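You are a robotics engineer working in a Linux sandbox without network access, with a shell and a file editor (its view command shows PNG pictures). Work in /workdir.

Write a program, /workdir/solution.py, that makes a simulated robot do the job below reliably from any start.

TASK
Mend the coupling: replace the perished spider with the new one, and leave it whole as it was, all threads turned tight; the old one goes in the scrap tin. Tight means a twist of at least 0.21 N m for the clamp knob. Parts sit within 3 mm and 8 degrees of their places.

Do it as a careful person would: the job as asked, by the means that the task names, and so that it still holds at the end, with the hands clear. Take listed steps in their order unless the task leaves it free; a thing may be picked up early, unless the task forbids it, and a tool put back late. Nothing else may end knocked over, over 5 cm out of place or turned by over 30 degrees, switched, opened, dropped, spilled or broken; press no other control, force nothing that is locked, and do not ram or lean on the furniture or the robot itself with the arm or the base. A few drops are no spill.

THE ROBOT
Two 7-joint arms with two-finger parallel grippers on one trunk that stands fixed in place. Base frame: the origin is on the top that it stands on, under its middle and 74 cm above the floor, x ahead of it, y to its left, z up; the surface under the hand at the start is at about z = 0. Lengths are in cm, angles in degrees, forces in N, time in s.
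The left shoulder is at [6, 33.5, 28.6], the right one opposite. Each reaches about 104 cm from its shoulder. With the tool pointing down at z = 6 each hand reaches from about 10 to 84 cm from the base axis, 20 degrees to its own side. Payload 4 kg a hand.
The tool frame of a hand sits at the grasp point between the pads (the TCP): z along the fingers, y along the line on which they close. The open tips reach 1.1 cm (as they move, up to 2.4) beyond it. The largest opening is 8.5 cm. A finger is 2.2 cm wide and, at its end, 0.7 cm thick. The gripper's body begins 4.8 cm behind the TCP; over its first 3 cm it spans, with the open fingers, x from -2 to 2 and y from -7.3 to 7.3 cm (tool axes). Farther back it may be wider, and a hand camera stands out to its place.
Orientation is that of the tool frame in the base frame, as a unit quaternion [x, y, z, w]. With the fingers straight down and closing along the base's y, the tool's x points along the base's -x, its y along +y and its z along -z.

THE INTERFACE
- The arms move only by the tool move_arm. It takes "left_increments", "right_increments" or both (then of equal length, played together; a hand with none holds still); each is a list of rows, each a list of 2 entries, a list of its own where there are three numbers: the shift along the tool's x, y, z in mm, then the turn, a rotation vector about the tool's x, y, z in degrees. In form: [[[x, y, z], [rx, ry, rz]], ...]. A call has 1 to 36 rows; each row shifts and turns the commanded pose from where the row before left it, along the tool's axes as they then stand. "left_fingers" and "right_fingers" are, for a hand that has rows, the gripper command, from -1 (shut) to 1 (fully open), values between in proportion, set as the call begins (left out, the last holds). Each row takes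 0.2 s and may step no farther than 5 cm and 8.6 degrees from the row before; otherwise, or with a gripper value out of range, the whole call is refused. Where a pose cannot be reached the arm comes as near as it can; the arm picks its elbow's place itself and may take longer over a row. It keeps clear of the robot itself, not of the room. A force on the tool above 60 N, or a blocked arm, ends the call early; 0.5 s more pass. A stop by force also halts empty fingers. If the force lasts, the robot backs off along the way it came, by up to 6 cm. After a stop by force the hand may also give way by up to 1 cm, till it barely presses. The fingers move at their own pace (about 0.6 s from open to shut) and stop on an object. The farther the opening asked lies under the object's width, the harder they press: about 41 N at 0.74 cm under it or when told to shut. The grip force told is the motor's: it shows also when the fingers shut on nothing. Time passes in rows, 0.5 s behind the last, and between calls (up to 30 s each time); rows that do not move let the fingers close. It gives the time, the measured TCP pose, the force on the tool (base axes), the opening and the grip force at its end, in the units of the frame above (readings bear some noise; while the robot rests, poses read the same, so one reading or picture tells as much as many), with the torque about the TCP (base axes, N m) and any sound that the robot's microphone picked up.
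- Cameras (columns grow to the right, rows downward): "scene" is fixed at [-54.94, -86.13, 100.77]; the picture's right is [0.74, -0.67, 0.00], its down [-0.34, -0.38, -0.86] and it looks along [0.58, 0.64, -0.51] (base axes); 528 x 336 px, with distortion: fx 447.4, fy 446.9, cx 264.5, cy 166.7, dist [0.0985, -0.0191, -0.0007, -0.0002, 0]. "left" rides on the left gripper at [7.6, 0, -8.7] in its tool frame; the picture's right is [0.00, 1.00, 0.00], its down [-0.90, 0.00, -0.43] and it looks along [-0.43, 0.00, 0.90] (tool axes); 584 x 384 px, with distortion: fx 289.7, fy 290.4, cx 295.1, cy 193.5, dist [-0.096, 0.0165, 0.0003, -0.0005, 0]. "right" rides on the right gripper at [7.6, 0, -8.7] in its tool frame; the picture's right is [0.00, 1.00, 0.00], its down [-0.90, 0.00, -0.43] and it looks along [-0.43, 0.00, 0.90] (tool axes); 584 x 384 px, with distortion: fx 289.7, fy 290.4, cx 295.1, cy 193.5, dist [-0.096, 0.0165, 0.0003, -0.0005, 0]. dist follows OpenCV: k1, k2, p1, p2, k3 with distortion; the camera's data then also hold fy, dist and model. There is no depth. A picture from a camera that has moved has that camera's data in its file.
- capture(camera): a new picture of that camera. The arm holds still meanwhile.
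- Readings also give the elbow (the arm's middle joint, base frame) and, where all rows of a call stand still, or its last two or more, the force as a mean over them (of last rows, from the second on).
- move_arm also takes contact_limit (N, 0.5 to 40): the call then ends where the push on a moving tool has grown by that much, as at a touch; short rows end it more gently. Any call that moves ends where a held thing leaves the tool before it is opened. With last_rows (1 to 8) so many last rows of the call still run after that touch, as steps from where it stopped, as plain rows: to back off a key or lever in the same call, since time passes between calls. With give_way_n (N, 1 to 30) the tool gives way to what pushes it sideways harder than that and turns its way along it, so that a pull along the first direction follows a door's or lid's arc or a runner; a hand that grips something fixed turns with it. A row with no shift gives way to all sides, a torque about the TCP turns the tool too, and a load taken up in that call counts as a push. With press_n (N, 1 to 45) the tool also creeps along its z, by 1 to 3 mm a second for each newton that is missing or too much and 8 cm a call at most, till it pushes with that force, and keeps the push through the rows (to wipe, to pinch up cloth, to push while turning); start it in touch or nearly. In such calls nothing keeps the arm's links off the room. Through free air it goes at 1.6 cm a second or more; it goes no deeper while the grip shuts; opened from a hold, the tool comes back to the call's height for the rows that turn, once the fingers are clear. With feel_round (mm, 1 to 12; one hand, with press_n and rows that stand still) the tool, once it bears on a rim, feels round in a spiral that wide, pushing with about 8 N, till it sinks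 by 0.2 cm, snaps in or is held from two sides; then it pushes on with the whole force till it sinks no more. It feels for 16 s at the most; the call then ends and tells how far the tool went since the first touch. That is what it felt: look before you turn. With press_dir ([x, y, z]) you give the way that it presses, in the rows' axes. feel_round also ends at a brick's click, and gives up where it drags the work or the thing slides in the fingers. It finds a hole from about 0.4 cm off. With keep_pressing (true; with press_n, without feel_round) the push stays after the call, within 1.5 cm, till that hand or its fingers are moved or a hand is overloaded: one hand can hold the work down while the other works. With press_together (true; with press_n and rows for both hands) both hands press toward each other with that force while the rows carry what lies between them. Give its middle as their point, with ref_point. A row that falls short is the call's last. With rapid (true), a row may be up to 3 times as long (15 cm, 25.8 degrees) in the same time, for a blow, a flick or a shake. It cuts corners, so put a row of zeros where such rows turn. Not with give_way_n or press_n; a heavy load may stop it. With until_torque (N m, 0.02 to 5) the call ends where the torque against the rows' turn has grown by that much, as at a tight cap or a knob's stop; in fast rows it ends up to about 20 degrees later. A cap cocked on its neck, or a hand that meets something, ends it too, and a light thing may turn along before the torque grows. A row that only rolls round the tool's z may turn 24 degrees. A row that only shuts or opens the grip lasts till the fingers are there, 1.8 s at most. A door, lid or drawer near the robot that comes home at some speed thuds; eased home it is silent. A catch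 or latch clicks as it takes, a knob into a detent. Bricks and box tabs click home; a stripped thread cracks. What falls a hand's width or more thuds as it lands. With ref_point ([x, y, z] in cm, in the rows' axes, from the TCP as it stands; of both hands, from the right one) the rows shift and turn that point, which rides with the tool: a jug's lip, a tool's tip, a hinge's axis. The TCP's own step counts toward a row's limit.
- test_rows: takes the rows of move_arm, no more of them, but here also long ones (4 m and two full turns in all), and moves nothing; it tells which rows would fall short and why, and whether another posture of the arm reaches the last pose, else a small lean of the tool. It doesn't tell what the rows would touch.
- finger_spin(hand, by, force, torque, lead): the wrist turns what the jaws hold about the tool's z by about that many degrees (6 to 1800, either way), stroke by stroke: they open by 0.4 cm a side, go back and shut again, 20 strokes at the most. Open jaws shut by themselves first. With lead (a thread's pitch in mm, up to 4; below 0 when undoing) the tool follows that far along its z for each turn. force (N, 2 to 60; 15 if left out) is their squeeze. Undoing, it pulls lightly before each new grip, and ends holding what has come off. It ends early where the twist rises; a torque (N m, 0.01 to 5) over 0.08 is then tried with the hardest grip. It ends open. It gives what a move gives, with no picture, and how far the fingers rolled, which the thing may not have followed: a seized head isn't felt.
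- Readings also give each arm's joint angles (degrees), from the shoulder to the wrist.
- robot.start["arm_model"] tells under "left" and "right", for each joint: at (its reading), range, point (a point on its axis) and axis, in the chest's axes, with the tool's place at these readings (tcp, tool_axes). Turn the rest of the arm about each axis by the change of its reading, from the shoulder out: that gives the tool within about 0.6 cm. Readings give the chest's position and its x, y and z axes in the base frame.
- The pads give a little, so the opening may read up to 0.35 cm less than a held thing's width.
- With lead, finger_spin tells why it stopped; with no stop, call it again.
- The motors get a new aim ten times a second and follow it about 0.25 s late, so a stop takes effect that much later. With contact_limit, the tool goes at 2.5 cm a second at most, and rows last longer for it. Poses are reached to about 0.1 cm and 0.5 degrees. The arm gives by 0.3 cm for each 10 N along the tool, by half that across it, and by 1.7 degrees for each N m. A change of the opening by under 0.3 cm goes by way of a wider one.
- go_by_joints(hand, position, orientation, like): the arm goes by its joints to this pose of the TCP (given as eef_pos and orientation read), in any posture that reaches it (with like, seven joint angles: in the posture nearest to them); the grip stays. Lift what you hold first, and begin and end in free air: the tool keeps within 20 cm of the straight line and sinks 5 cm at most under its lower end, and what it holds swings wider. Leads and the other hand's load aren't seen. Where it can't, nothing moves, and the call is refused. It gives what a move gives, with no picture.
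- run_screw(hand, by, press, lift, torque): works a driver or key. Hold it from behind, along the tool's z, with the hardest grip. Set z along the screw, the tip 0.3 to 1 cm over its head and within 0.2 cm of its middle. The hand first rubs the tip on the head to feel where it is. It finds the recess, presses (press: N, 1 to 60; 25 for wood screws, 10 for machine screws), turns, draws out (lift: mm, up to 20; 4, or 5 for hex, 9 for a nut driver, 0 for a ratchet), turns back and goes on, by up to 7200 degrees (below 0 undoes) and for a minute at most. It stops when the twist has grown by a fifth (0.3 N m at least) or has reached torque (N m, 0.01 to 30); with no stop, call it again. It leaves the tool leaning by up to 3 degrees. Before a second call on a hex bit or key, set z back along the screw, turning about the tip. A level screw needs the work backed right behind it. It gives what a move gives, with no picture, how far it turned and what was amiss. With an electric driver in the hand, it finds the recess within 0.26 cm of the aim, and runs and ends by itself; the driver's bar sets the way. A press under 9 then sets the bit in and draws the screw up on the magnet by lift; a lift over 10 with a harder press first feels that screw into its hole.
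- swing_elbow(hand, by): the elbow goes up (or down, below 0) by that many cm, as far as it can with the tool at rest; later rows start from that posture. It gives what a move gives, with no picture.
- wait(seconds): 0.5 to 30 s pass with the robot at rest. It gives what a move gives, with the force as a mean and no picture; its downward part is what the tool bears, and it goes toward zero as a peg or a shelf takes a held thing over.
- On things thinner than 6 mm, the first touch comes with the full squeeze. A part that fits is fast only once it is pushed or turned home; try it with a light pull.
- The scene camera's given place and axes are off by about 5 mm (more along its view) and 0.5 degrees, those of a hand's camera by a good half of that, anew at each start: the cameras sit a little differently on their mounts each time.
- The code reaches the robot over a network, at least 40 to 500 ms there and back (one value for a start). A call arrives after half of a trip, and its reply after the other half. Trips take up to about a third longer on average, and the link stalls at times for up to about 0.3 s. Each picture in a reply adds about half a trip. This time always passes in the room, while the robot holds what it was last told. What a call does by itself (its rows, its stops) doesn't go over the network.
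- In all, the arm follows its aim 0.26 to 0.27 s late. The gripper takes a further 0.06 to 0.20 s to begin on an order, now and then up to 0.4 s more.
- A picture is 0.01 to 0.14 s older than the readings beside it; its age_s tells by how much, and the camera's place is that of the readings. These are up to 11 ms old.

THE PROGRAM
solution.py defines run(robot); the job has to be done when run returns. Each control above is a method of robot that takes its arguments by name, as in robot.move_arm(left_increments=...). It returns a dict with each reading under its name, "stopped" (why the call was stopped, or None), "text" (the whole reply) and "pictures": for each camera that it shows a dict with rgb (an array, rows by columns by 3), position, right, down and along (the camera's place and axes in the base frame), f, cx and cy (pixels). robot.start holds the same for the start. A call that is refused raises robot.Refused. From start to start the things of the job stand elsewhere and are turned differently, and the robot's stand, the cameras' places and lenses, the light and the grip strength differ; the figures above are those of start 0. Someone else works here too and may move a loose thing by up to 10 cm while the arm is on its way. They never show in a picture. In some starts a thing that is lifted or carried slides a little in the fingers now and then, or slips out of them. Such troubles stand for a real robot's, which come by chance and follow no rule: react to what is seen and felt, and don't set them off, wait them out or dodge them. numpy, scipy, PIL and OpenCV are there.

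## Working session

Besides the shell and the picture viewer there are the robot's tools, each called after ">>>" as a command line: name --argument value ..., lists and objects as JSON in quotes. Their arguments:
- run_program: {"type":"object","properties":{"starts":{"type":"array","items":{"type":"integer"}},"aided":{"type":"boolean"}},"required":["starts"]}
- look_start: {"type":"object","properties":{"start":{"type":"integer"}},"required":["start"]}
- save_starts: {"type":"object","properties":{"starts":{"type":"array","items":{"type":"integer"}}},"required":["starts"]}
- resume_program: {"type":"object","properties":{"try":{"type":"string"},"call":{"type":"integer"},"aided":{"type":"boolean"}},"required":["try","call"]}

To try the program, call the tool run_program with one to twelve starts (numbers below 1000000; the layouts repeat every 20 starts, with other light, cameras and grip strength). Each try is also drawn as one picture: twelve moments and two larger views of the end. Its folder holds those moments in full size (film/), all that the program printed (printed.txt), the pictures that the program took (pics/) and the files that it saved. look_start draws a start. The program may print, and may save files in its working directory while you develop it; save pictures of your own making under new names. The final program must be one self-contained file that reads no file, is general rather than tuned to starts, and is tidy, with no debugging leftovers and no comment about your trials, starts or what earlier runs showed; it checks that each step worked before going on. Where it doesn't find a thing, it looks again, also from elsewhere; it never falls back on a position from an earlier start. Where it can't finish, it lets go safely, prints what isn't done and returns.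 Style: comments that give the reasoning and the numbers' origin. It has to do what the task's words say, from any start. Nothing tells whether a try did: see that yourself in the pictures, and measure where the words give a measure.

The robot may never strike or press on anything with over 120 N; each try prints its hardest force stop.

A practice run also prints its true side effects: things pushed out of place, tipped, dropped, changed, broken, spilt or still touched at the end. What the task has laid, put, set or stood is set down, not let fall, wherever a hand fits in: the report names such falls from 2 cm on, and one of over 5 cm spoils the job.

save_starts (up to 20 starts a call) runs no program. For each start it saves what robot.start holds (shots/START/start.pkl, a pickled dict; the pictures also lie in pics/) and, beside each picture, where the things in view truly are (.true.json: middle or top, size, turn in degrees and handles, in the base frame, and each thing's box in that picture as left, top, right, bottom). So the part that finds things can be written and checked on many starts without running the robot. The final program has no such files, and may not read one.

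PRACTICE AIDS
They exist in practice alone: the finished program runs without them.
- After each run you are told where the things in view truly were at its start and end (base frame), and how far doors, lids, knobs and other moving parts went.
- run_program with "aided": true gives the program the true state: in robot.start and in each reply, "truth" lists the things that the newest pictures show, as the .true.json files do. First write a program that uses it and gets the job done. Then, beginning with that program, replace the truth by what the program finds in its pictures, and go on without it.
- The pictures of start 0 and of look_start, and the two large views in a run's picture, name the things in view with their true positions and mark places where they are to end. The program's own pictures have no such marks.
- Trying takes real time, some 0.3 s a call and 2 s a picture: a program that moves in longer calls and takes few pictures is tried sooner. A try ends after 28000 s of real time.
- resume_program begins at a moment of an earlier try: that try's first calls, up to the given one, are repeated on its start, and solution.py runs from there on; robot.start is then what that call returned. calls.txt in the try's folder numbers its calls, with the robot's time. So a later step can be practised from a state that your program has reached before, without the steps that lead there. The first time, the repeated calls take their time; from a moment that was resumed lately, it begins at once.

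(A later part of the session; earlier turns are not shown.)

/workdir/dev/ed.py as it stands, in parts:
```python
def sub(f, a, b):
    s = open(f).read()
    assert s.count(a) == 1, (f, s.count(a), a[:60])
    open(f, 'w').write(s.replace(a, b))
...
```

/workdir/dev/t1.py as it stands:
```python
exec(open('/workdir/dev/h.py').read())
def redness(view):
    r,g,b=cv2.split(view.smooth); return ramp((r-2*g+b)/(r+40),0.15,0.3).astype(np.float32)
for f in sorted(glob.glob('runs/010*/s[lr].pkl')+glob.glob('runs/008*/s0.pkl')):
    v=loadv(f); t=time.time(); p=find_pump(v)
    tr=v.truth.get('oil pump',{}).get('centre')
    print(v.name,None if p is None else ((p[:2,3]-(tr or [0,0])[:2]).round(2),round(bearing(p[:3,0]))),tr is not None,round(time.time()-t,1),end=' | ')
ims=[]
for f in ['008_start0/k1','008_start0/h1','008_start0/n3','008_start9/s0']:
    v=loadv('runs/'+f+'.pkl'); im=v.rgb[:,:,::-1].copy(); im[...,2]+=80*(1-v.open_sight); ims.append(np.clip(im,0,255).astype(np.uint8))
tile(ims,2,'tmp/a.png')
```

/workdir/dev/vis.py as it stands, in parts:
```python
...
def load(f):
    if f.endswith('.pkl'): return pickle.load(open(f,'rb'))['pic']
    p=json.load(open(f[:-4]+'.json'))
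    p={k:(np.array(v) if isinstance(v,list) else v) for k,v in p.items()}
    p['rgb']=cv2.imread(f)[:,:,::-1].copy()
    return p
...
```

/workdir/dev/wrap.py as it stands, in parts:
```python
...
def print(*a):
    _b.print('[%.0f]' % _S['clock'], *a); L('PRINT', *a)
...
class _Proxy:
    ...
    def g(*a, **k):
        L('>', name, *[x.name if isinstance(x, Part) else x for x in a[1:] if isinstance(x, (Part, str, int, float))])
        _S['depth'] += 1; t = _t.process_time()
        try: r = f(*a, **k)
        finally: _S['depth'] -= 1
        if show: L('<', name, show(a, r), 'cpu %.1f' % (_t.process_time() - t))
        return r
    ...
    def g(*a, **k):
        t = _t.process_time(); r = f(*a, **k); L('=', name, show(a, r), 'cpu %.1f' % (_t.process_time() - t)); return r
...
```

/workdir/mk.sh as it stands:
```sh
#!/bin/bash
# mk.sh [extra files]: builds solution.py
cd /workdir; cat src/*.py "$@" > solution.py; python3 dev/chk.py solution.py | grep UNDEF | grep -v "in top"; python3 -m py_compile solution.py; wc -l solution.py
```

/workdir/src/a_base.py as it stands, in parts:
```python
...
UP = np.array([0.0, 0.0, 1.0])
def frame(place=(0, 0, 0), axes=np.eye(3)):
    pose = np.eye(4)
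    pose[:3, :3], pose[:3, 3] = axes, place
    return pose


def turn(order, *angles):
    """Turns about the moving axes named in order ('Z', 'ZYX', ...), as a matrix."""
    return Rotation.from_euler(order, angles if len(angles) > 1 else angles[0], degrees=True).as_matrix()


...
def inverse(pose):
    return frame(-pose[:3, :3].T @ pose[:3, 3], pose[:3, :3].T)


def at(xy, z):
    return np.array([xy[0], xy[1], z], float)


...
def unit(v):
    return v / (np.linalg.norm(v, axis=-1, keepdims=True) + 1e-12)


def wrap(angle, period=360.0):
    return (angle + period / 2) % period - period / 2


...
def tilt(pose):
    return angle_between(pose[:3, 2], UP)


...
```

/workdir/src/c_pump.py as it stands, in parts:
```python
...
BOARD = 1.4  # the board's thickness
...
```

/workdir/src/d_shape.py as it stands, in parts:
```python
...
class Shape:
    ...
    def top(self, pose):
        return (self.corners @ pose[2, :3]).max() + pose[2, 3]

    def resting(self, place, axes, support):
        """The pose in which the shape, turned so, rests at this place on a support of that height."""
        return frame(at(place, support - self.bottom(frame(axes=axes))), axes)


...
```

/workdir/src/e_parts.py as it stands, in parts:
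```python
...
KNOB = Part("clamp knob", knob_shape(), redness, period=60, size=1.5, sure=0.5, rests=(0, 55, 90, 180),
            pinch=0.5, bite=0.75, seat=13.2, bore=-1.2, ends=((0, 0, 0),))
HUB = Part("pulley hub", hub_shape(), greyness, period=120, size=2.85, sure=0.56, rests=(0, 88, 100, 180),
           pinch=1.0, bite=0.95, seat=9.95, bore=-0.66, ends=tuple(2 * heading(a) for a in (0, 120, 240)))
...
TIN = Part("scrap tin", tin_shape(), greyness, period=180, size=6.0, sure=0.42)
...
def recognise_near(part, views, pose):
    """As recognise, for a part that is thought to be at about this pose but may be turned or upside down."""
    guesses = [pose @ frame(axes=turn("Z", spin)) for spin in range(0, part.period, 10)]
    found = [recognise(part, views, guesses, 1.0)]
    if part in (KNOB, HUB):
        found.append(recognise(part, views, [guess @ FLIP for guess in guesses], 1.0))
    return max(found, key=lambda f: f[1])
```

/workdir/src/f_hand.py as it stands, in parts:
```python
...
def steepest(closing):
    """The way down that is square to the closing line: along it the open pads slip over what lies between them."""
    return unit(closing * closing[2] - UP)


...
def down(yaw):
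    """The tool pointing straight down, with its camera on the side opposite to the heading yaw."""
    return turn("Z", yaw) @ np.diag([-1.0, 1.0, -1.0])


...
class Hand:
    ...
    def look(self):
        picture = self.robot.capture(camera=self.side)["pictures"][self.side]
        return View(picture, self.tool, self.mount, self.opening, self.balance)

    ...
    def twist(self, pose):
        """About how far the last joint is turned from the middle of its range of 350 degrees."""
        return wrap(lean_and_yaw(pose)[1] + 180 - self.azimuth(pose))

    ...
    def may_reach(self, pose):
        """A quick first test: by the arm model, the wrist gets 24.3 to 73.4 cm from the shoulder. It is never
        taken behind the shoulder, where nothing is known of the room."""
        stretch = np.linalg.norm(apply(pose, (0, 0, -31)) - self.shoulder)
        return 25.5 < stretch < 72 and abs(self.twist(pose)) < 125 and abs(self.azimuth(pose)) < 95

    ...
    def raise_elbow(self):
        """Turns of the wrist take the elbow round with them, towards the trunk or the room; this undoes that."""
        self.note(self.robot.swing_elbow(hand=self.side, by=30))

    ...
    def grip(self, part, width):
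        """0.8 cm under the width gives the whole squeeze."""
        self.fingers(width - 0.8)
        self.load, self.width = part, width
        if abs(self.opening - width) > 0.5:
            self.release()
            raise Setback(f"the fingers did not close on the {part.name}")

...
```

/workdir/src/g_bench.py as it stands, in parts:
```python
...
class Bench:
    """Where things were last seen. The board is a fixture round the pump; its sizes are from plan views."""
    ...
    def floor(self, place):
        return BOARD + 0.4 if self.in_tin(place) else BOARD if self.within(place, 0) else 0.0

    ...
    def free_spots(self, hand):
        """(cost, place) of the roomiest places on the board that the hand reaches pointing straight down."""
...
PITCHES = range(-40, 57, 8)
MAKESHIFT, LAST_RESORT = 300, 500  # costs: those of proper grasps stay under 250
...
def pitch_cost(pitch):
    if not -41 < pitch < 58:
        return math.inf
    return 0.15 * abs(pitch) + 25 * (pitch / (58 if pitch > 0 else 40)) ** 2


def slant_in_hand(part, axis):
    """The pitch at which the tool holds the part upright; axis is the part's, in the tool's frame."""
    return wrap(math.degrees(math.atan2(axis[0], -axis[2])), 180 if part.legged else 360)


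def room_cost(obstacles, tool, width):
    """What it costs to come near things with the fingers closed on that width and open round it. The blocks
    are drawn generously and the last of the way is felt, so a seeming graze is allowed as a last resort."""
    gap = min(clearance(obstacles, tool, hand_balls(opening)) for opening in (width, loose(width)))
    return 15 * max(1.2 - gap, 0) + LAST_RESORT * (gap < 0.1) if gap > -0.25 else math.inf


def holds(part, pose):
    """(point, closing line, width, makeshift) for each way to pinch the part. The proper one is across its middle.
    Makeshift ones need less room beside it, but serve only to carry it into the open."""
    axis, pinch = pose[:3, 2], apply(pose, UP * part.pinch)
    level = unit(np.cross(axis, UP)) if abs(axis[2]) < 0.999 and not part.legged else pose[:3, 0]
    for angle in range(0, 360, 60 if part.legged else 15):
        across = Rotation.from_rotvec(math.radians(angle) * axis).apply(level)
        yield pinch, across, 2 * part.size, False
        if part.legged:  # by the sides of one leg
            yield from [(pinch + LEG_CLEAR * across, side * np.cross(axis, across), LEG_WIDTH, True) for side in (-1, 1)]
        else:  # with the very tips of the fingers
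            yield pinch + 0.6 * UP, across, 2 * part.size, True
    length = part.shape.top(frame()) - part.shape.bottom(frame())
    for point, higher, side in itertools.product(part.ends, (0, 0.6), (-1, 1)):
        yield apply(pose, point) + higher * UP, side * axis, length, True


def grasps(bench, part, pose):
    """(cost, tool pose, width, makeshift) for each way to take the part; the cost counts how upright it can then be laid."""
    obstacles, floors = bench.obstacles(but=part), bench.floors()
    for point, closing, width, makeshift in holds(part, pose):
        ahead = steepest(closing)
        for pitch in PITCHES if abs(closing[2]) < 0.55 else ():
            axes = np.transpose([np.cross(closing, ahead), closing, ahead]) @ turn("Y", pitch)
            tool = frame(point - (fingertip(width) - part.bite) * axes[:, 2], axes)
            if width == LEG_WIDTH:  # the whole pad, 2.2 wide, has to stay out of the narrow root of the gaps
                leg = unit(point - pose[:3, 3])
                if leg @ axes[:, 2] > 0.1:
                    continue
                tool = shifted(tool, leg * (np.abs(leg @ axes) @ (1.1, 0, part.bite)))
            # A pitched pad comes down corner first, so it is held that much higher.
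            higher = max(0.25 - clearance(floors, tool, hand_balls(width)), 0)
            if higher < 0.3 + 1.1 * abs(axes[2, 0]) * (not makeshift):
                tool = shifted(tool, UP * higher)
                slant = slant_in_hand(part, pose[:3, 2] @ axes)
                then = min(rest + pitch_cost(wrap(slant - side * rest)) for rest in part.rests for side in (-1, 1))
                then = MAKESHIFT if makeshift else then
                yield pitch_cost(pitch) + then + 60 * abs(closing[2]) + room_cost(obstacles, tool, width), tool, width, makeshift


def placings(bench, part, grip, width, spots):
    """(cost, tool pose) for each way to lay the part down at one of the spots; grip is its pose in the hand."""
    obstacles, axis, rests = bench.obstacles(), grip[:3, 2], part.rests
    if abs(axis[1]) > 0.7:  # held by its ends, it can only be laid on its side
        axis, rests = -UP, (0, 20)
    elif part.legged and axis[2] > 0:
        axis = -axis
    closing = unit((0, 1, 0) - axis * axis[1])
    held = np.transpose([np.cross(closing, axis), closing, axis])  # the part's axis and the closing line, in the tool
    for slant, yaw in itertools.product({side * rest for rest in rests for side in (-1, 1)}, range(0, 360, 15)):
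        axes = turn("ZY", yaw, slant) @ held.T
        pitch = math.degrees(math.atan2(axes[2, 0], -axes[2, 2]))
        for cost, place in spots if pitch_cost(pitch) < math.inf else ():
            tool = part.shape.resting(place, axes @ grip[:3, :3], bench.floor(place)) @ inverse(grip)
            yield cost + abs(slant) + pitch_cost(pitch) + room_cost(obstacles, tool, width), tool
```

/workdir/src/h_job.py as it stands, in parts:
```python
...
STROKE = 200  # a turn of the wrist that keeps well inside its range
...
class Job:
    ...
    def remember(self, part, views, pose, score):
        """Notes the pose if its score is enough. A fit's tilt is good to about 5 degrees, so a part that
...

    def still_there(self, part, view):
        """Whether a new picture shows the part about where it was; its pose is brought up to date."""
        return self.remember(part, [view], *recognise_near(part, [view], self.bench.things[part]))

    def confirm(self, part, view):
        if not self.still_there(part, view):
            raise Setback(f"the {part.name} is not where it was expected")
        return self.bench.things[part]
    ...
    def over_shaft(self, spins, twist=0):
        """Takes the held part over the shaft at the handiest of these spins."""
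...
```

```bash
cd /workdir; sed -n 301,600p src/h_*.py; cat dev/wrap.py dev/drop.py dev/ed.py dev/lg.sh dev/h.py
```

```text
        except Setback:
            self.failed.append(tool)
            hand.go(way(hand.tool, over(hand.tool, HOVER), stride=2))
            raise
        del bench.things[part]
        return makeshift

    def slide(self, part):
        """The shut fingertips press lightly on the part and draw it into the open; if it leans, it falls flat."""
        hand, bench = self.hand, self.bench
        bench.astray.add(part)  # the failed grasp may have shifted it
        pose, obstacles = self.locate(part), bench.obstacles(but=part)
        top = at(pose[:3, 3], part.shape.top(pose))
        tools = [(pitch_cost(pitch), frame(top, down(yaw) @ turn("Y", pitch)) @ frame(-UP * fingertip(0)))
                 for yaw in range(0, 360, 15) for pitch in (-16, 0, 16, 32)]

        def fits(tool):
            return hand.may_reach(tool) and clearance(obstacles, tool, hand_balls(0)) > 0.1

        for shift in bench.ways_out(part, hand.shoulder):
            if options := [(cost, tool) for cost, tool in tools if fits(tool) and fits(shifted(tool, shift))]:
                break
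        tool = self.approach(options, HOVER, f"slide the {part.name}")
        hand.fingers(0)
        bench.astray.add(part)
        hand.go(way(hand.tool, shifted(tool, UP * 1.5)))
        if hand.feel(pose[2, 3] - top[2] - 1.5, 3):
            path = way(hand.tool, shifted(hand.tool, shift), stride=0.2)
            if hand.reaches(path):  # while it presses, the arm does not keep clear of itself
                self.press(path)
        hand.go(way(hand.tool, shifted(hand.tool, UP * HOVER)))

    def lift(self):
        """Draws the held part straight up, off the shaft or the board; False if it is held back."""
        hand = self.hand
        pose = hand.tool @ self.grip
        rise = SHAFT_TIP + 1 - hand.load.shape.bottom(pose) if self.bench.on_shaft(pose) else 3
        return not hand.feel(max(rise, 1), 12)

    def set_down(self, spots):
        """Lays the held part at one of the spots, as upright as the grip allows, and looks that it lies there."""
        hand, bench, part = self.hand, self.bench, self.hand.load
        tool = self.approach(placings(bench, part, self.grip, hand.width, spots), HOVER, f"lay down the {part.name}")
        # It goes on past the reckoned height until it touches, so that it is never let fall.
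        hand.feel(tool[2, 3] - 0.8 - hand.tool[2, 3], 4)
        pose = part.normal(hand.tool @ self.grip)
        if hand.tool[2, 3] > tool[2, 3] + 1.1:
            if bench.in_tin(pose[:3, 3]):
                bench.astray.add(TIN)
            else:
                bench.felt.append(block(pose, 0, 0, 3, part.shape.bottom(pose)))
            raise Setback(f"something is in the way of the {part.name}")
        hand.release()
        hand.go(way(hand.tool, shifted(tool, UP * HOVER), stride=2))
        bench.things[part] = pose
        if tilt(pose) > 10 or not self.still_there(part, hand.look()):  # laid on its side, it settles or rolls
            bench.astray.add(part)
            self.inspect(part, pose[:3, 3])

    def put_aside(self, part):
        self.pick(part)
        self.set_down(self.bench.free_spots(self.hand))
        self.locate(part)

    def fetch(self, part):
        """Takes the part in a grip fit for the shaft; one that lies otherwise is first laid upright."""
        for _ in range(5):
            self.pick(part)
            slant = slant_in_hand(part, self.grip[:3, 2])
            if abs(slant) < (4 if part is KNOB else 28) and (part is not KNOB or abs(self.grip[0, 3]) < 0.25):
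                return
            self.set_down(self.bench.free_spots(self.hand))
        raise Setback(f"the {part.name} does not get upright")

    # ------------------------------------------------------------ taking the coupling apart

    def wind_up(self, twist):
        """Lets go of the knob, turns the wrist to this twist about the shaft, and grips it again."""
        hand = self.hand
        hand.release()
        hand.roll(hand.twist(hand.tool) - twist)
        if tilt(hand.tool) < 179:
            hand.go(way(hand.tool, hand.upright(at(self.bench.shaft, hand.tool[2, 3]), twist)))
        hand.settle(self.bench.shaft)
        hand.grip(KNOB, hand.width)

    def unscrew(self):
        """Turns the knob back, stroke by stroke, until it follows a light pull. Its thread has under 6 turns."""
        for _ in range(16):
            if not self.hand.feel(0.5, 6):
                return
            self.wind_up(-STROKE / 2)
            self.hand.roll(-STROKE, THREAD)
        raise Setback("the knob does not come off")

    def read_jaws(self):
        """The lower hub's jaws fill every second gap between the old spider's legs: their tops are bright,
        while the empty gaps lie in shadow."""
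        bench = self.bench
        view = self.look_at(bench.shaft, 18.5)
        self.follow_pump(view)
        bench.things[OLD] = bench.seat(OLD)
        gap = bearing(self.confirm(OLD, view)[:3, 0]) + 30
        spots = np.array([[at(bench.shaft, JAW_TOPS) + r * heading(gap + 60 * k + a) for r in (1.7, 1.9, 2.1) for a in (-5, 0, 5)]
                          for k in range(6)])
        light = np.median(view.sample(view.smooth[..., 2], view.project(spots)), axis=1)
        self.jaws = gap + 60 * (light[1::2].sum() > light[::2].sum()) - bearing(bench.pump[:3, 0])

    def see_tin(self):
        """The tin's place, from a new look: it is loose, so it may have been moved."""
        self.still_there(TIN, self.look_at(self.locate(TIN)[:3, 3], CRUISE))
        return self.locate(TIN)[:3, 3]

    def scrapped(self):
        self.see_tin()
        self.locate(OLD)
        self.still_there(OLD, self.hand.look())
        return self.bench.in_tin(self.locate(OLD)[:3, 3])

    def scrap(self):
        # A spider that has slipped into the tin is taken up and laid down properly, unless that keeps failing.
        if self.setbacks >= TRIES - 3 and self.scrapped():
            return
        self.pick(OLD)
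        self.set_down([(0, self.see_tin())])
        if not self.scrapped():
            raise Setback("the perished spider lies beside the tin")

    # ------------------------------------------------------------ putting it together

    def align(self, goal):
        """Brings the held part's bore 0.4 cm over the shaft's tip; goal() gives its pose when seated.
        Part and pump are measured in the same picture, right where it matters."""
        hand, part = self.hand, self.hand.load
        rise = UP * (SHAFT_TIP + 0.4 - BOARD - part.seat - part.bore)
        for _ in range(3):
            self.follow_pump(self.check_grip())
            tool = shifted(goal(), rise) @ inverse(self.grip)
            if apart(hand.tool[:3, 3], tool[:3, 3]) < 0.1 and near(hand.tool, tool, 0.3, 1.2):
                break
            hand.go(way(hand.tool, tool))
            hand.settle(tool[:3, 3])

    def over_shaft(self, spins, twist=0):
        """Takes the held part over the shaft at the handiest of these spins."""
        hand, bench, part = self.hand, self.bench, self.hand.load
        if part.legged and self.grip[2, 2] > 0:
            self.grip = self.grip @ FLIP
        tools = [bench.seat(part, spin) @ inverse(self.grip) for spin in spins]
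        options = [(room_cost(bench.obstacles(), tool, hand.width) + 0.1 * abs(hand.twist(tool) - twist), tool) for tool in tools]
        self.approach(options, SHAFT_TIP + 1 - part.shape.bottom(bench.seat(part)), f"bring the {part.name} to the shaft")

    def height_over_seat(self):
        return (self.hand.tool @ self.grip)[2, 3] - BOARD - self.hand.load.seat

    def press(self, poses, **options):
        """Follows the poses while the held part is pressed straight down with a light 4 N."""
        return self.hand.follow(poses, press_n=4, press_dir=(-UP @ self.hand.tool[:3, :3]).tolist(), **options)

    def spun(self, angle, step):
        """The tool's poses that turn the held part about the vertical through its own middle."""
        middle = frame((self.hand.tool @ self.grip)[:3, 3])
        return [middle @ frame(axes=turn("Z", a)) @ inverse(middle) @ self.hand.tool
                for a in np.linspace(0, angle, math.ceil(abs(angle) / step) + 1)[1:]]

    def fit_on_shaft(self, part, spin):
        hand, bench = self.hand, self.bench
        self.fetch(part)
        self.over_shaft([spin + more for more in range(0, 360, part.period)])

        def goal():
            """Of the seated poses that look alike, the one nearest to the part's present heading."""
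            now = bearing((hand.tool @ self.grip)[:3, 0]) - bearing(bench.pump[:3, 0])
            return bench.seat(part, now + wrap(spin - now, part.period))

        def push(force):
            hand.feel(-self.height_over_seat() - 0.6, force)

        self.align(goal)
        push(5)
        if self.height_over_seat() > SHAFT_TIP - BOARD - part.seat - part.bore - 0.5:  # it stands on the shaft's tip
            self.press([hand.tool] * 3, feel_round=4)
        elif self.height_over_seat() > 0.25:  # it rubs on the shaft or on a jaw
            push(10)
        # Legs and jaws mesh with about 2.5 degrees of play. If it stands on the jaws, 1.3 cm too high, it is
        # turned slowly till it drops between them and the twist rises, and then eased off the flank it has met.
        for angle in (-10, 30, 35, 35, 35)[:part.period // 30 + 1]:
            if 0.7 < self.height_over_seat() < 2.0 and self.press(self.spun(angle, 1.0), until_torque=0.12):
                hand.go(self.spun(-math.copysign(2, angle), 2))
                push(10)
        if self.height_over_seat() > 0.7:
            raise Setback(f"the {part.name} does not go home")
        bench.things[part] = frame(bench.seat(part)[:3, 3], (hand.tool @ self.grip)[:3, :3])
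        hand.release()
        hand.go(way(hand.tool, shifted(hand.tool, UP * (HOVER + 1)), stride=2))
        self.check_seated(part, 0.5)

    def check_seated(self, part, tolerance):
        pose = self.confirm(part, self.hand.look())
        if not self.bench.on_shaft(pose) or tilt(pose) > 6 or pose[2, 3] > BOARD + part.seat + tolerance:
            raise Setback(f"the {part.name} is not home")

    def screw_on(self):
        hand, bench = self.hand, self.bench
        self.fetch(KNOB)
        self.over_shaft(range(0, 360, 10), STROKE / 2)
        self.align(lambda: frame(bench.seat(KNOB)[:3, 3], turn("Z", bearing((hand.tool @ self.grip)[:3, 0]))))
        # The knob is turned about its own bore under a light press; on its thread it no longer follows a pull.
        hand.feel(-1.2, 4)
        self.press(self.spun(-STROKE, 8))
        if not hand.feel(0.4, 6):
            raise Setback("the knob's thread does not catch")
        for _ in range(16):
            self.wind_up(STROKE / 2)
            if hand.roll(STROKE, THREAD, until_torque=0.1) and self.tighten():
                break
        else:
            raise Setback("the knob does not get tight")
        bench.things[KNOB] = bench.seat(KNOB)
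        hand.release()
        hand.go(way(hand.tool, shifted(hand.tool, UP * HOVER), stride=2))
        self.check_seated(KNOB, 0.35)  # it stands 0.7 higher where its thread begins

    def tighten(self):
        """Once the knob bears, each degree adds about 0.02 N m. The reading sags as soon as the hand rests,
        so it only ever tells too little: the knob goes on in steps of 2 degrees till two readings show enough."""
        twists = [0.0]
        for _ in range(24):
            self.hand.roll(2)
            twists = sorted(twists + [self.hand.torque[2]])
            if twists[-2] >= TIGHT:
                print(f"The knob is tightened to {twists[-1]:.2f} N m.")
                return True
        return False


def run(robot):
    job = Job(robot)
    steps = job.steps()
    for done, (_, step) in enumerate(steps):
        if not job.persist(step, robot.Refused):
            job.give_up(robot.Refused)
            print("Not done: " + "; ".join(name for name, _ in steps[done:]) + ".")
            return
    print("The coupling is mended.")


# ======================================================================= development wrapper
import time as _t, pickle as _p, builtins as _b, traceback as _tb, functools as _f
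np.set_printoptions(precision=2, suppress=True, linewidth=200)
_LOG = open('log.txt', 'w')
_S = dict(clock=0, n=0, truth={}, depth=0, job=None, views=0)
def L(*a): _b.print('%6.1f %4d ' % (_S['clock'], _S['n']) + '  ' * _S['depth'] + ' '.join(map(str, a)), file=_LOG, flush=True)
def print(*a):
    _b.print('[%.0f]' % _S['clock'], *a); L('PRINT', *a)
def _ps(p):
    if p is None: return 'None'
    return '%s yaw %.1f tilt %.1f' % (p[:3, 3], bearing(p[:3, 0]), tilt(p))
def _ts(part):
    t = _S['truth'].get(part.name)
    return '' if not t else ' TRUE %s yaw %s tilt %s' % (t.get('centre'), t['yaw'], t.get('tilt'))
class _Proxy:
    def __init__(s, robot): s.r = robot; s.start = robot.start; s.Refused = robot.Refused; s.see(robot.start)
    def see(s, r):
        for t in r.get('truth') or []: _S['truth'][t['name']] = t
    def __getattr__(s, name):
        f = getattr(s.r, name)
        def call(**kw):
            _S['n'] += 1
            try: r = f(**kw)
            except s.Refused as e:
                L('REFUSED', name, e); raise
            _S['clock'] = r.get('clock', _S['clock']); s.see(r)
            if name == 'move_arm':
                side = 'left' if 'left_increments' in kw else 'right'
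                rows = np.array(kw[side + '_increments'], float)
                R = Rotation.from_quat(r[side + '_orientation']).as_matrix(); lean, yaw = lean_and_yaw(frame(axes=R))
                L('.', side[0], len(rows), {k.replace(side + '_', ''): (round(v, 2) if isinstance(v, float) else v) for k, v in kw.items() if 'incr' not in k} or '',
                  np.array(r[side + '_eef_pos']), 'yaw %.0f' % yaw, 'lean', lean[:2].round(1), 'f', np.array(r[side + '_contact_force']), 'tz', r[side + '_ft_torque'][2],
                  'w', r[side + '_gripper_width'], 'q7 %.0f' % r[side + '_joint angles'][6], 'el', np.round(r[side + '_elbow']).astype(int), (r['stopped'] or '')[:130],
                  ' '.join(l for l in r['text'].split('\n') if 'sound' in l or 'heard' in l)[:120])
            elif name == 'test_rows':
                if 'every row is in reach' not in r['text']: L('. test', r['text'][:200].replace('\n', ' '))
            elif name != 'capture': L('.', name, kw, r.get(kw.get('hand', '') + '_elbow'), r['stopped'], r['text'][-150:].replace('\n', ' '))
            return r
        return call
def _trace(cls, name, show=None):
    f = getattr(cls, name)
    @_f.wraps(f)
    def g(*a, **k):
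        L('>', name, *[x.name if isinstance(x, Part) else x for x in a[1:] if isinstance(x, (Part, str, int, float))])
        _S['depth'] += 1; t = _t.process_time()
        try: r = f(*a, **k)
        finally: _S['depth'] -= 1
        if show: L('<', name, show(a, r), 'cpu %.1f' % (_t.process_time() - t))
        return r
    setattr(cls, name, g)
def _fn(name, show):
    f = globals()[name]
    def g(*a, **k):
        t = _t.process_time(); r = f(*a, **k); L('=', name, show(a, r), 'cpu %.1f' % (_t.process_time() - t)); return r
    globals()[name] = g
_SHOW = dict(
    locate=lambda a, r: _ps(r) + _ts(a[1]),
    still_there=lambda a, r: '%s ' % r + _ps(a[0].bench.things[a[1]]) + _ts(a[1]),
    inspect=lambda a, r: '%s ' % r + _ps(a[0].bench.things.get(a[1])) + _ts(a[1]),
    check_grip=lambda a, r: 'grip %s axis %s world %s' % (a[0].grip[:3, 3], a[0].grip[:3, 2], _ps(a[0].hand.tool @ a[0].grip)) + _ts(a[0].hand.load),
    calibrate=lambda a, r: _ps(a[0].bench.pump) + ' TRUE %s' % _S['truth'].get('oil pump', {}).get('centre'),
    follow_pump=lambda a, r: _ps(a[0].bench.pump) + ' TRUE %s' % _S['truth'].get('oil pump', {}).get('centre'),
    read_jaws=lambda a, r: a[0].jaws,
    approach=lambda a, r: (lambda t, *m: '%s lean %s %s' % (t[:3, 3], lean_and_yaw(t)[0][:2], m or ''))(*(r if isinstance(r, tuple) else (r,))),
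)
for _n, _v in list(vars(Job).items()):
    if callable(_v) and not _n.startswith('_') and _n not in ('route', 'steps', 'persist', 'remember', 'height_over_seat', 'let_go', 'spun', 'confirm', 'likely_places'): _trace(Job, _n, _SHOW.get(_n))
_fn('recognise', lambda a, r: '%s %d views %d guesses -> %s score %.2f' % (a[0].name, len(a[1]), len(a[2]), _ps(r[0]), r[1]))
_fn('adjust', lambda a, r: '%d sightings miss %.2f' % (len(a[0]), r[2]))
_look = Hand.look
def _look2(s):
    v = _look(s); _S['views'] += 1
    _p.dump(dict(png=cv2.imencode('.png', (v.rgb / s.balance).round().astype(np.uint8))[1], focal=v.focal, centre=v.centre, dist=v.dist, tool=v.tool, mount=s.mount,
                 opening=v.opening, balance=s.balance, truth=dict(_S['truth']), grip=_S['job'].grip, load=s.load and s.load.name,
                 pump=_S['job'].bench and _S['job'].bench.pump), open('v%03d.pkl' % _S['views'], 'wb'))
    L('* view', _S['views'])
    return v
Hand.look = _look2
_init = Job.__init__
def _init2(s, robot):
    _S['job'] = s; _init(s, robot)
Job.__init__ = _init2
_run = run
def run(robot):
    t = _t.process_time()
    try: _run(_Proxy(robot))
    except Exception:
        print(_tb.format_exc()[-1200:])
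    print('calls', _S['n'], 'views', _S['views'], 'cpu %.0f' % (_t.process_time() - t))

# ---- fault injection: opens the fingers on the way, at a random tilt
import random as _r
_D = dict(left=dict(), rng=None)
DROPS, CHANCE, TILT = 2, 0.6, 25
_go = Hand.go
def _go2(s, poses):
    part = s.load
    if _D['rng'] is None: _D['rng'] = _r.Random(int(abs(s.mount[0, 3]) * 1e6))
    rng, job = _D['rng'], _S['job']
    if part and len(poses) > 6 and _D['left'].setdefault(part.name, DROPS) > 0 and rng.random() < CHANCE:
        _D['left'][part.name] -= 1
        k = rng.randrange(2, len(poses)); _go(s, poses[:k])
        here = s.tool; pose = here @ job.grip
        high = part.shape.bottom(pose) > SHAFT_TIP + 0.5 or (apart(pose[:3, 3], job.bench.shaft) > 12 and here[2, 3] > 12)
        lean = heading(rng.uniform(0, 360)) * rng.uniform(0, TILT) * high
        goal = nudged(here, np.r_[0, 0, 1.0 * high, lean])
        if not (s.reaches(way(here, goal)) and clearance(job.bench.obstacles(), goal, hand_balls(6.0)) > 1): goal = here; lean = lean * 0
        _go(s, way(s.tool, goal))
        print('DROP', part.name, 'from', (s.tool @ job.grip)[:3, 3].round(1), 'lean %.0f' % np.linalg.norm(lean))
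        s.load = None; s.fingers(s.opening + 1.0); _go(s, way(s.tool, here)); s.fingers(s.width - 0.8); s.load = part
        _D['report'] = part
        s.play([STILL])
        return
    _go(s, poses)
Hand.go = _go2
_loc = Job.locate
def _loc2(s, part):
    try: return _loc(s, part)
    finally:
        if _D.get('report') is part:
            _D['report'] = None; print('  lies', _ts(part), 'seen', 'NO' if part in s.bench.astray else _ps(s.bench.things[part]))
Job.locate = _loc2
def sub(f, a, b):
    s = open(f).read()
    assert s.count(a) == 1, (f, s.count(a), a[:60])
    open(f, 'w').write(s.replace(a, b))
def between(f, start, end, new):
    s = open(f).read()
    assert s.count(start) == 1, (f, s.count(start), start)
    i = s.index(start); j = s.index(end, i + 1) if end else len(s)
    open(f, 'w').write(s[:i] + new + s[j:])
A, B, C, D, E, F, G, H = ['src/' + n + '.py' for n in 'a_base b_view c_pump d_shape e_parts f_hand g_bench h_job'.split()]
W = 'dev/wrap.py'
#!/bin/bash
# lg.sh run from to [m]: log without (or with) the moves
awk -v a=$2 -v b=$3 '$1>=a && $1<=b' /workdir/runs/$1/log.txt | { [ -n "$4" ] && cat || grep -v "^ *[0-9.]* *[0-9]* *\. [lr]"; } | grep -v "> approach\|> wind_up\|> locate\|> still_there\|> check_grip\|> follow_pump\|= adjust\|> look_at\|> lift" | sed 's/  */ /g; s/ cpu [0-9.]*$//; s/stopped in row \([0-9]*\) ([a-z]* hand)/STOP\1/; s/the force on the tool changed.*/force/; s/ guesses -> / /' | cut -c1-${W:-175}
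import sys,os,pickle,glob,time
os.chdir('/workdir')
for f in sorted(glob.glob('src/[a-h]_*.py')): exec(compile(open(f).read(),f,'exec'))
np.set_printoptions(precision=3,suppress=True,linewidth=200)
def nominal(d):
    p=d['pic']; cam=frame(p['position'],np.stack([p['right'],p['down'],p['along']],1))
    U,_,V=np.linalg.svd(cam[:3,:3]); cam[:3,:3]=U@V
    return inverse(frame(d['p'],d['R']))@cam
def loadv(f,mount=None,bal=1.0):
    d=pickle.load(open(f,'rb'))
    v=View(d['pic'],frame(d['p'],d['R']),nominal(d) if mount is None else mount,d['w'],bal); v.truth={t['name']:t for t in d['truth'] or []}; v.name=f[5:-4]; v.mount=nominal(d) if mount is None else mount
    return v
def tile(ims,cols,out):
    ims=list(ims)
    while len(ims)%cols: ims.append(np.zeros_like(ims[0]))
    cv2.imwrite(out,np.vstack([np.hstack(ims[i:i+cols]) for i in range(0,len(ims),cols)]))
def draw(v,part,pose,half=None,text='',n=300):
    half=(half or part.shape.radius*1.3)*v.pixels_per_cm(pose[:3,3]); c=v.project(pose[:3,3]); k=n/2/half
    M=np.array([[k,0,n/2-k*c[0]],[0,k,n/2-k*c[1]]]); im=cv2.warpAffine(v.rgb[:,:,::-1].copy(),M,(n,n),flags=cv2.INTER_CUBIC); im=np.clip(im,0,255).astype(np.uint8)
    _,px,_,outer=part.shape.edges(pose,v)
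    for q,o in zip(px@M[:,:2].T+M[:,2],outer): cv2.circle(im,tuple((q*16).round().astype(int)),16,(255,255,0) if o else (255,0,255),-1,cv2.LINE_AA,4)
    cv2.putText(im,v.name[4:].replace('start','')+' '+text,(3,12),0,0.42,(0,255,255),1); return im
def calib(files,knobs):
    vs=[loadv(f) for f in files]; mount=vs[0].mount; pump=find_pump(vs[0]); m0=mount; p0=pump
    for within in (1.6,0.6):
        for v in vs: v.camera=v.tool@mount; v.__dict__.pop('open_sight',None)
        obs=[(v,*s) for v,k in zip(vs,knobs) for s in sight_bolts(v,pump,within)+(sight_knob(v,pump) if k else [])]
        pump,mount,miss=adjust(obs,p0,m0,np.array([3,3,5,.4,.4,.4,.4,.4,.4]))
    return pump,mount,miss,obs,m0
MOUNTS=pickle.load(open('tmp/mounts.pkl','rb'))
def lv(f):
    if not f.endswith('.pkl'): f='runs/'+f+'.pkl'
    d=os.path.dirname(f); key=d
    if key not in BAL:
        v=loadv(d+'/'+surv(d)+'.pkl',MOUNTS[d]); BAL[key]=white_balance(v,frame(at(v.truth['oil pump']['centre'],1.4)))
    return loadv(f,MOUNTS[d],BAL[key])
BAL={}
def surv(d): return 's0' if '008' in d else ('sr' if d[-2:] in('28','34') else 'sl')
R8=sorted(glob.glob('runs/008*')); R10=sorted(glob.glob('runs/010*'))
def tpose(v,part,dyaw=0):
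    t=v.truth.get(part.name)
    return None if t is None else frame(t['centre'],turn('Z',t['yaw']+dyaw))
def vv(run, n):
    d=pickle.load(open('runs/%s/v%03d.pkl'%(run,n),'rb'))
    pic=dict(rgb=cv2.imdecode(d['png'],1),f=d['focal'][0],fy=d['focal'][1],cx=d['centre'][0],cy=d['centre'][1],dist=d['dist'])
    v=View(pic,d['tool'],d['mount'],d['opening'],d['balance']); v.truth=d['truth']; v.name='    '+run.replace('_start','s')+' v%d'%n; v.d=d
    return v
def bgr(v): return np.clip(v.rgb[:,:,::-1],0,255).astype(np.uint8).copy()
```

```bash
cd /workdir; cp -r src tmp/src_0255; cat > tmp/e.py <<'EOF'
exec(open('dev/ed.py').read())
sub(G, '''def holds(part, pose):''', '''def pitched(closing, pitch):
    """The tool's axes for this closing line, pitched away from the steepest way down."""
    ahead = steepest(closing)
    return np.transpose([np.cross(closing, ahead), closing, ahead]) @ turn("Y", pitch)


def holds(part, pose):''')
sub(G, '''        ahead = steepest(closing)
        for pitch in PITCHES if abs(closing[2]) < 0.55 else ():
            axes = np.transpose([np.cross(closing, ahead), closing, ahead]) @ turn("Y", pitch)
''', '''        for pitch in PITCHES if abs(closing[2]) < 0.55 else ():
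            axes = pitched(closing, pitch)
''')
sub(G, '''def placings(bench, part, grip, width, spots):
    """(cost, tool pose) for each way to lay the part down at one of the spots; grip is its pose in the hand."""
    obstacles, axis, rests = bench.obstacles(), grip[:3, 2], part.rests
''', '''def can_be_righted(hand, obstacles, part, pose):
    """A part that lies on its side has to be taken with the tool leaning far over towards its top."""
    if part.legged or not 40 < tilt(pose) < 140:
        return True
    closing = unit(np.cross(pose[:3, 2], UP))
    tools = [frame(pose[:3, 3] + UP, pitched(side * closing, pitch)) for side, pitch in ((1, -40), (-1, 48))]
    return any(hand.may_reach(tool) and room_cost(obstacles, tool, 2 * part.size) < LAST_RESORT for tool in tools)


def placings(bench, hand, grip, spots):
    """(cost, tool pose) for each way to lay the held part down at one of the spots; grip is its pose in the hand."""
    part = hand.load
    obstacles, axis, rests = bench.obstacles(), grip[:3, 2], part.rests
''')
sub(G, '''            tool = part.shape.resting(place, axes @ grip[:3, :3], bench.floor(place)) @ inverse(grip)
            yield cost + abs(slant) + pitch_cost(pitch) + room_cost(obstacles, tool, width), tool
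''', '''            pose = part.shape.resting(place, axes @ grip[:3, :3], bench.floor(place))
            tool, then = pose @ inverse(grip), 0 if can_be_righted(hand, obstacles, part, pose) else 100
            yield cost + abs(slant) + then + pitch_cost(pitch) + room_cost(obstacles, tool, hand.width), tool
''')
sub(H, 'placings(bench, part, self.grip, hand.width, spots)', 'placings(bench, hand, self.grip, spots)')
sub(H, '''    def still_there(self, part, view):
        """Whether a new picture shows the part about where it was; its pose is brought up to date."""
        return self.remember(part, [view], *recognise_near(part, [view], self.bench.things[part]))

    def confirm(self, part, view):
        if not self.still_there(part, view):
''', '''    def still_there(self, part, view, allowance=0.0):
        """Whether a new picture shows the part about where it was; its pose is brought up to date."""
        pose, score = recognise_near(part, [view], self.bench.things[part])
        return self.remember(part, [view], pose, score + allowance)

    def confirm(self, part, view):
        """The part's pose from one more look. A part in a dark corner scores low, so setbacks make this less strict."""
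        if not self.still_there(part, view, min(0.05 * self.setbacks, 0.1)):
''')
sub(H, '''        self.over_shaft(range(0, 360, 10), STROKE / 2)
''', '''        self.over_shaft(range(0, 360, 10), STROKE / 2)
        hand.raise_elbow()
''')
EOF
python3 tmp/e.py; ./mk.sh; cat tmp/t1.py | head -30; ls runs | tail -30 | tr '\n' ' '; grep -n "PRINT" runs/021_start34/log.txt | cut -c1-150
```

```text
1572 solution.py
exec(open('dev/h.py').read())
v=vv('020_start3',30); sh=[np.array([6,33.5,28.6]),np.array([6,-33.5,28.6])]
class Fake(Hand):
    def __init__(s): s.shoulder=sh[0]
h=Fake()
def show(name,part,pose):
    b=Bench(frame((29.5,29,1.4)),sh); b.things={TIN:frame((38,9,2.8)),part:pose}
    t=time.time(); o=sorted([g for g in grasps(b,part,pose) if g[0]<math.inf and h.may_reach(g[1])],key=lambda g:g[0])
    print(name,len(o),'proper',sum(not g[3] for g in o),'t %.1f'%(time.time()-t),[(round(g[0]),round(g[2],1),g[3],round(float(g[1][2,1]),2),round(180-tilt(g[1]))) for g in o[:2]+[g for g in o if g[3]][:1]], b.ways_out(part,sh[0])[0][:2].round(1))
R=lambda p,xy,a,s: p.shape.resting(xy,a,s)
for yaw in (0,15,30):
    show('edge spider',OLD,frame((46,18.3,1.65),turn('YZ',24,yaw)))
    show('lean tin',OLD,frame((41.2,17.2,3.3),turn('XZ',-37,yaw)))
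    show('tin corner',OLD,R(OLD,(40.2,12.2),turn('Z',yaw),1.8))
    show('standing',OLD,R(OLD,(47.5,30),turn('YZ',-65,yaw),0))
show('knob gutter side',KNOB,R(KNOB,(46.6,30),turn('X',90),0))
show('knob gutter up',KNOB,R(KNOB,(46.6,30),turn('X',0),0))
show('knob tin wall',KNOB,R(KNOB,(41.1,9),turn('X',90),1.8))
show('knob tin corner',KNOB,R(KNOB,(41.1,13.1),turn('X',0),1.8))
show('knob cleat',KNOB,R(KNOB,(29.5,38.2),turn('Y',90),1.4))
show('hub gutter side',HUB,R(HUB,(46.5,30),turn('X',90),0.8))
show('hub pump side',HUB,R(HUB,(29.5,39.2),turn('Y',90),1.4))
show('hub tin corner',HUB,R(HUB,(39.8,11.8),turn('Y',0),1.8))
show('hub near base',HUB,R(HUB,(16,33),turn('Y',180),1.4))
show('knob near base',KNOB,R(KNOB,(12.5,28),turn('Y',0),0))
show('spider near base',NEW,R(NEW,(17,33),turn('Y',0),1.4))
show('free',NEW,R(NEW,(27,50),turn('Y',0),1.4))
show('free',HUB,R(HUB,(27,50),turn('Y',180),1.4))
014_start0 015_start0 016_start0 017_start1 017_start13 017_start14 017_start15 017_start18 017_start4 017_start7 017_start8 018_start12 018_start13 018_start14 018_start17 018_start2 018_start8 019_start17 020_start3 020_start5 020_start6 020_start9 021_start10 021_start11 021_start16 021_start19 021_start22 021_start28 021_start3 021_start34 187: 226.0  116       PRINT DROP clamp knob from [20.6 -7.  18. ] lean 21
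192: 231.2  120 PRINT Trying again: the clamp knob has left the fingers.
211: 240.0  127     PRINT   lies  TRUE [22.5, -5.2, 2.9] yaw -42.0 tilt 90 seen [22.47 -5.12  2.84] yaw -41.2 tilt 89.7
276: 316.8  157       PRINT DROP pulley hub from [20.1 -6.6 19. ] lean 21
281: 321.8  161 PRINT Trying again: the pulley hub has left the fingers.
302: 330.4  168     PRINT   lies  TRUE [28.2, 3.0, 3.5] yaw -19.0 tilt 180 seen [28.27  3.09  3.51] yaw 161.1 tilt 180.0
402: 454.8  211       PRINT DROP perished spider from [ 35.2 -44.1   9.2] lean 0
407: 458.9  215 PRINT Trying again: the perished spider has left the fingers.
426: 468.0  222     PRINT   lies  TRUE [35.2, -44.1, 2.5] yaw -136.0 tilt 0 seen [ 35.18 -44.12   2.48] yaw 14.1 tilt 0.0
453: 492.6  236         PRINT DROP perished spider from [ 35.4 -44.   13.9] lean 6
458: 496.9  240 PRINT Trying again: the perished spider has left the fingers.
477: 504.8  247     PRINT   lies  TRUE [33.8, -43.3, 2.5] yaw -130.0 tilt 0 seen [ 33.75 -43.23   2.35] yaw 19.8 tilt 0.0
626: 611.9  304         PRINT DROP pulley hub from [33.4  6.1 18.7] lean 22
631: 617.1  308 PRINT Trying again: the pulley hub has left the fingers.
651: 625.9  315       PRINT   lies  TRUE [40.6, 14.5, 3.5] yaw -27.0 tilt 180 seen [40.71 14.6   3.5 ] yaw 153.4 tilt 180.0
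877: 921.1  428 PRINT Trying again: the pulley hub does not get upright.
1107:1190.3  540 PRINT Trying again: the pulley hub does not get upright.
1333:1455.1  648 PRINT Trying again: the pulley hub does not get upright.
1563:1724.0  760 PRINT Trying again: the pulley hub does not get upright.
1793:2003.4  871 PRINT Trying again: the pulley hub does not get upright.
2019:2276.0  979 PRINT Trying again: the pulley hub does not get upright.
2246:2555.8 1088 PRINT Trying again: the pulley hub does not get upright.
2475:2843.1 1198 PRINT Trying again: the pulley hub does not get upright.
2703:3166.9 1308 PRINT Trying again: the pulley hub does not get upright.
2711:3185.6 1311 PRINT Not done: fit the pulley hub; screw the clamp knob tight; check the scrap tin; bring the hand clear.
2712:3185.6 1311 PRINT calls 1311 views 236 cpu 1001
```

```bash
cd /workdir; W=200 dev/lg.sh 021_start34 625 800 | grep -v "recognise\|view" | head -50
```

```text
 625.9 314 < approach [32.88 5.68 19.5 ] lean [ 0. -0.]
 625.9 315 < inspect True [40.71 14.6 3.5 ] yaw 153.4 tilt 180.0 TRUE [40.6, 14.5, 3.5] yaw -27.0 tilt 180
 625.9 315 < locate [40.71 14.6 3.5 ] yaw 153.4 tilt 180.0 TRUE [40.6, 14.5, 3.5] yaw -27.0 tilt 180
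 625.9 315 PRINT lies TRUE [40.6, 14.5, 3.5] yaw -27.0 tilt 180 seen [40.71 14.6 3.5 ] yaw 153.4 tilt 180.0
 625.9 315 > close_on pulley hub
 644.1 317 < approach [40.15 13.96 3.63] lean [ 41.88 -37.17] (5.7, False)
 645.4 319 < still_there True [40.52 14.48 3.55] yaw 153.0 tilt 180.0 TRUE [40.6, 14.5, 3.5] yaw -27.0 tilt 180
 661.4 325 < check_grip grip [ 0.33 -0.01 0.8 ] axis [-0.83 0. 0.56] world [40.56 14.53 6.5 ] yaw 153.8 tilt 179.8 TRUE [40.7, 14.6, 6.4] yaw -26.0 tilt 180
 661.4 325 > set_down
 670.5 327 < approach [19.47 -7.01 5.44] lean [-20.8 12.02]
 677.5 330 > inspect pulley hub
 682.3 332 < approach [19.56 -7. 19.5 ] lean [ 0. -0.]
 687.3 336 < approach [19.56 -7. 19.5 ] lean [ 0. -0.]
 687.3 337 < inspect True [20.28 -5.96 4.12] yaw -23.1 tilt 81.6 TRUE [20.3, -6.1, 4.1] yaw -33.0 tilt 81
 687.3 337 > pick pulley hub
 687.3 337 < locate [20.28 -5.96 4.12] yaw -23.1 tilt 81.6 TRUE [20.3, -6.1, 4.1] yaw -33.0 tilt 81
 687.3 337 > close_on pulley hub
 704.9 339 < approach [19.77 -6.81 5.29] lean [0. 0.] (5.7, False)
 706.1 341 < still_there True [20.32 -5.98 4.22] yaw 145.8 tilt 80.9 TRUE [20.3, -6.1, 4.1] yaw -33.0 tilt 81
 724.5 349 < check_grip grip [ 1. -0.01 1.34] axis [-0.99 -0. -0.16] world [20.24 -5.92 7.3 ] yaw 146.3 tilt 80.9 TRUE [20.2, -6.0, 7.2] yaw -33.0 tilt 82
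 724.5 349 > set_down
 731.0 351 < approach [18.89 -8.04 5.44] lean [ 6.3 -3.59]
 738.1 354 > inspect pulley hub
 742.4 356 < approach [19.46 -7.08 19.5 ] lean [ 0. -0.]
 747.6 360 < approach [19.46 -7.08 19.5 ] lean [ 0. -0.]
 747.6 361 < inspect True [19.42 -6.99 4.22] yaw -30.4 tilt 90.1 TRUE [19.4, -7.1, 4.3] yaw -30.0 tilt 90
 747.6 361 > pick pulley hub
 747.6 361 < locate [19.42 -6.99 4.22] yaw -30.4 tilt 90.1 TRUE [19.4, -7.1, 4.3] yaw -30.0 tilt 90
 747.6 361 > close_on pulley hub
 766.6 363 < approach [18.92 -7.85 5.24] lean [0. 0.] (5.7, False)
 767.6 365 < still_there True [19.4 -7.01 4.35] yaw -30.1 tilt 89.4 TRUE [19.4, -7.1, 4.3] yaw -30.0 tilt 90
 784.3 371 < check_grip grip [ 0.93 -0.02 1.16] axis [-1. 0.01 -0.01] world [19.32 -7.11 7.3 ] yaw -29.2 tilt 89.7 TRUE [19.3, -7.2, 7.2] yaw -30.0 tilt 90
 784.3 371 > set_down
 788.9 373 < approach [19. -7.8 5.42] lean [-1.44 0.82]
 796.0 376 > inspect pulley hub
```

```bash
cd /workdir; cat > tmp/t2.py <<'EOF'
exec(open('dev/h.py').read())
import json,random,sys
from multiprocessing import Pool
sh=[np.array([6,33.5,28.6]),np.array([6,-33.5,28.6])]
class Fake(Hand):
    def __init__(s,k): s.shoulder=sh[k]
def layout(n):
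    f=sorted(glob.glob('shots/%d/**/*scene*.true.json'%n,recursive=True))[0]
    t=json.load(open(f)); t=t if isinstance(t,list) else t.get('things',t)
    return {x['name']:x for x in t}
def best(h,opts):
    o=[x for x in opts if x[0]<math.inf and h.may_reach(x[1])]
    return min(o,key=lambda x:x[0]+0.04*abs(h.twist(x[1]))) if o else None
def one(n):
    T=layout(n); rng=random.Random(n); out=[]
    p=T['oil pump']; pump=frame(at(p['centre'],1.4),turn('Z',wrap(p['yaw'],90)))
    h=Fake(0 if pump[1,3]>0 else 1)
    for part in (HUB,KNOB):
        b=Bench(pump,sh); b.things={}
        if 'scrap tin' in T: b.things[TIN]=frame(T['scrap tin']['centre'],turn('Z',T['scrap tin']['yaw']))
        sp=b.free_spots(h)
        if part is HUB: b.things[KNOB]=KNOB.shape.resting(sp[0][1],np.eye(3),BOARD); sp=b.free_spots(h)
        pose=part.shape.resting(rng.choice(sp)[1],turn('ZY',rng.uniform(0,360),180),BOARD); seq=[]
        for k in range(7):
            b.things[part]=pose; g=best(h,grasps(b,part,pose))
            if g is None: seq.append('nograsp'); break
            del b.things[part]; grip=inverse(g[1])@pose; s=slant_in_hand(part,grip[:3,2])
            if abs(s)<(4 if part is KNOB else 28): break
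            h.load,h.width=part,g[2]; q=best(h,placings(b,h,grip,b.free_spots(h)))
            if q is None: seq.append('noplace'); break
            pose=q[1]@grip; seq.append(round(tilt(pose)))
        out.append(seq)
    return n,pump[:2,3].round(0),out
t=time.time()
with Pool(4) as P:
    for r in P.imap(one,range(20)): print(*r)
print(time.time()-t)
EOF
ls shots | head -3; ls shots/0 shots/0/*; nproc; OMP_NUM_THREADS=1 python3 tmp/t2.py
```

```text
0
1
10
shots/0/start.pkl

shots/0:
pics
start.pkl

shots/0/pics:
000_left.json
000_left.png
000_left.true.json
000_right.json
000_right.png
000_right.true.json
000_scene.json
000_scene.png
000_scene.true.json
2
0 [30. 29.] [[100, 88, 0], [90, 0]]
1 [30. 29.] [[100, 88, 0], [90, 0]]
2 [34. 24.] [[100, 88, 0], [90, 55, 0]]
3 [30. 29.] [[100, 88, 0], [90, 0]]multiprocessing.pool.RemoteTraceback: 
"""
Traceback (most recent call last):
  File "/workdir/tmp/t2.py", line 16, in one
    p=T['oil pump']; pump=frame(at(p['centre'],1.4),turn('Z',wrap(p['yaw'],90)))
      ~^^^^^^^^^^^^
KeyError: 'oil pump'
"""

The above exception was the direct cause of the following exception:

Traceback (most recent call last):
  File "/workdir/tmp/t2.py", line 36, in <module>
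    for r in P.imap(one,range(20)): print(*r)
             ~~~~~~^^^^^^^^^^^^^^^
KeyError: 'oil pump'
```

```bash
cd /workdir; python3 - <<'EOF'
s=open('tmp/t2.py').read()
s=s.replace('''    f=sorted(glob.glob('shots/%d/**/*scene*.true.json'%n,recursive=True))[0]
    t=json.load(open(f)); t=t if isinstance(t,list) else t.get('things',t)
    return {x['name']:x for x in t}''','''    o={}
    for f in glob.glob('shots/%d/pics/*.true.json'%n):
        t=json.load(open(f)); t=t if isinstance(t,list) else t.get('things',t); o.update({x['name']:x for x in t})
    return o''').replace("    p=T['oil pump']","    if 'oil pump' not in T: return n,None\n    p=T['oil pump']").replace('Pool(4)','Pool(2)')
open('tmp/t2.py','w').write(s)
EOF
OMP_NUM_THREADS=1 python3 tmp/t2.py
```

```text
0 [30. 29.] [[100, 88, 0], [90, 0]]
1 [30. 29.] [[100, 88, 0], [90, 0]]
2 [34. 24.] [[100, 88, 0], [90, 55, 0]]
3 [30. 29.] [[100, 88, 0], [90, 0]]
4 None
5 [30. 29.] [[100, 88, 0], [90, 0]]
6 [30. 29.] [[100, 88, 0], [90, 0]]
7 [30. 29.] [[100, 88, 0], [90, 0]]
8 [ 34. -26.] [[100, 88, 0], [90, 55, 0]]
9 [30. 29.] [[100, 88, 0], [90, 0]]
10 [30. 29.] [[100, 88, 0], [90, 0]]
11 [30. 29.] [[100, 88, 0], [90, 0]]
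12 [30. 29.] [[100, 88, 0], [90, 0]]
13 [30. 29.] [[100, 88, 0], [90, 0]]
14 None
15 [30. 29.] [[100, 88, 0], [90, 0]]
16 [30. 29.] [[100, 88, 0], [90, 0]]
17 [30. 29.] [[100, 88, 0], [90, 0]]
18 [30. 29.] [[100, 88, 0], [90, 0]]
19 [30. 29.] [[100, 88, 0], [90, 0]]
61.82483792304993
```

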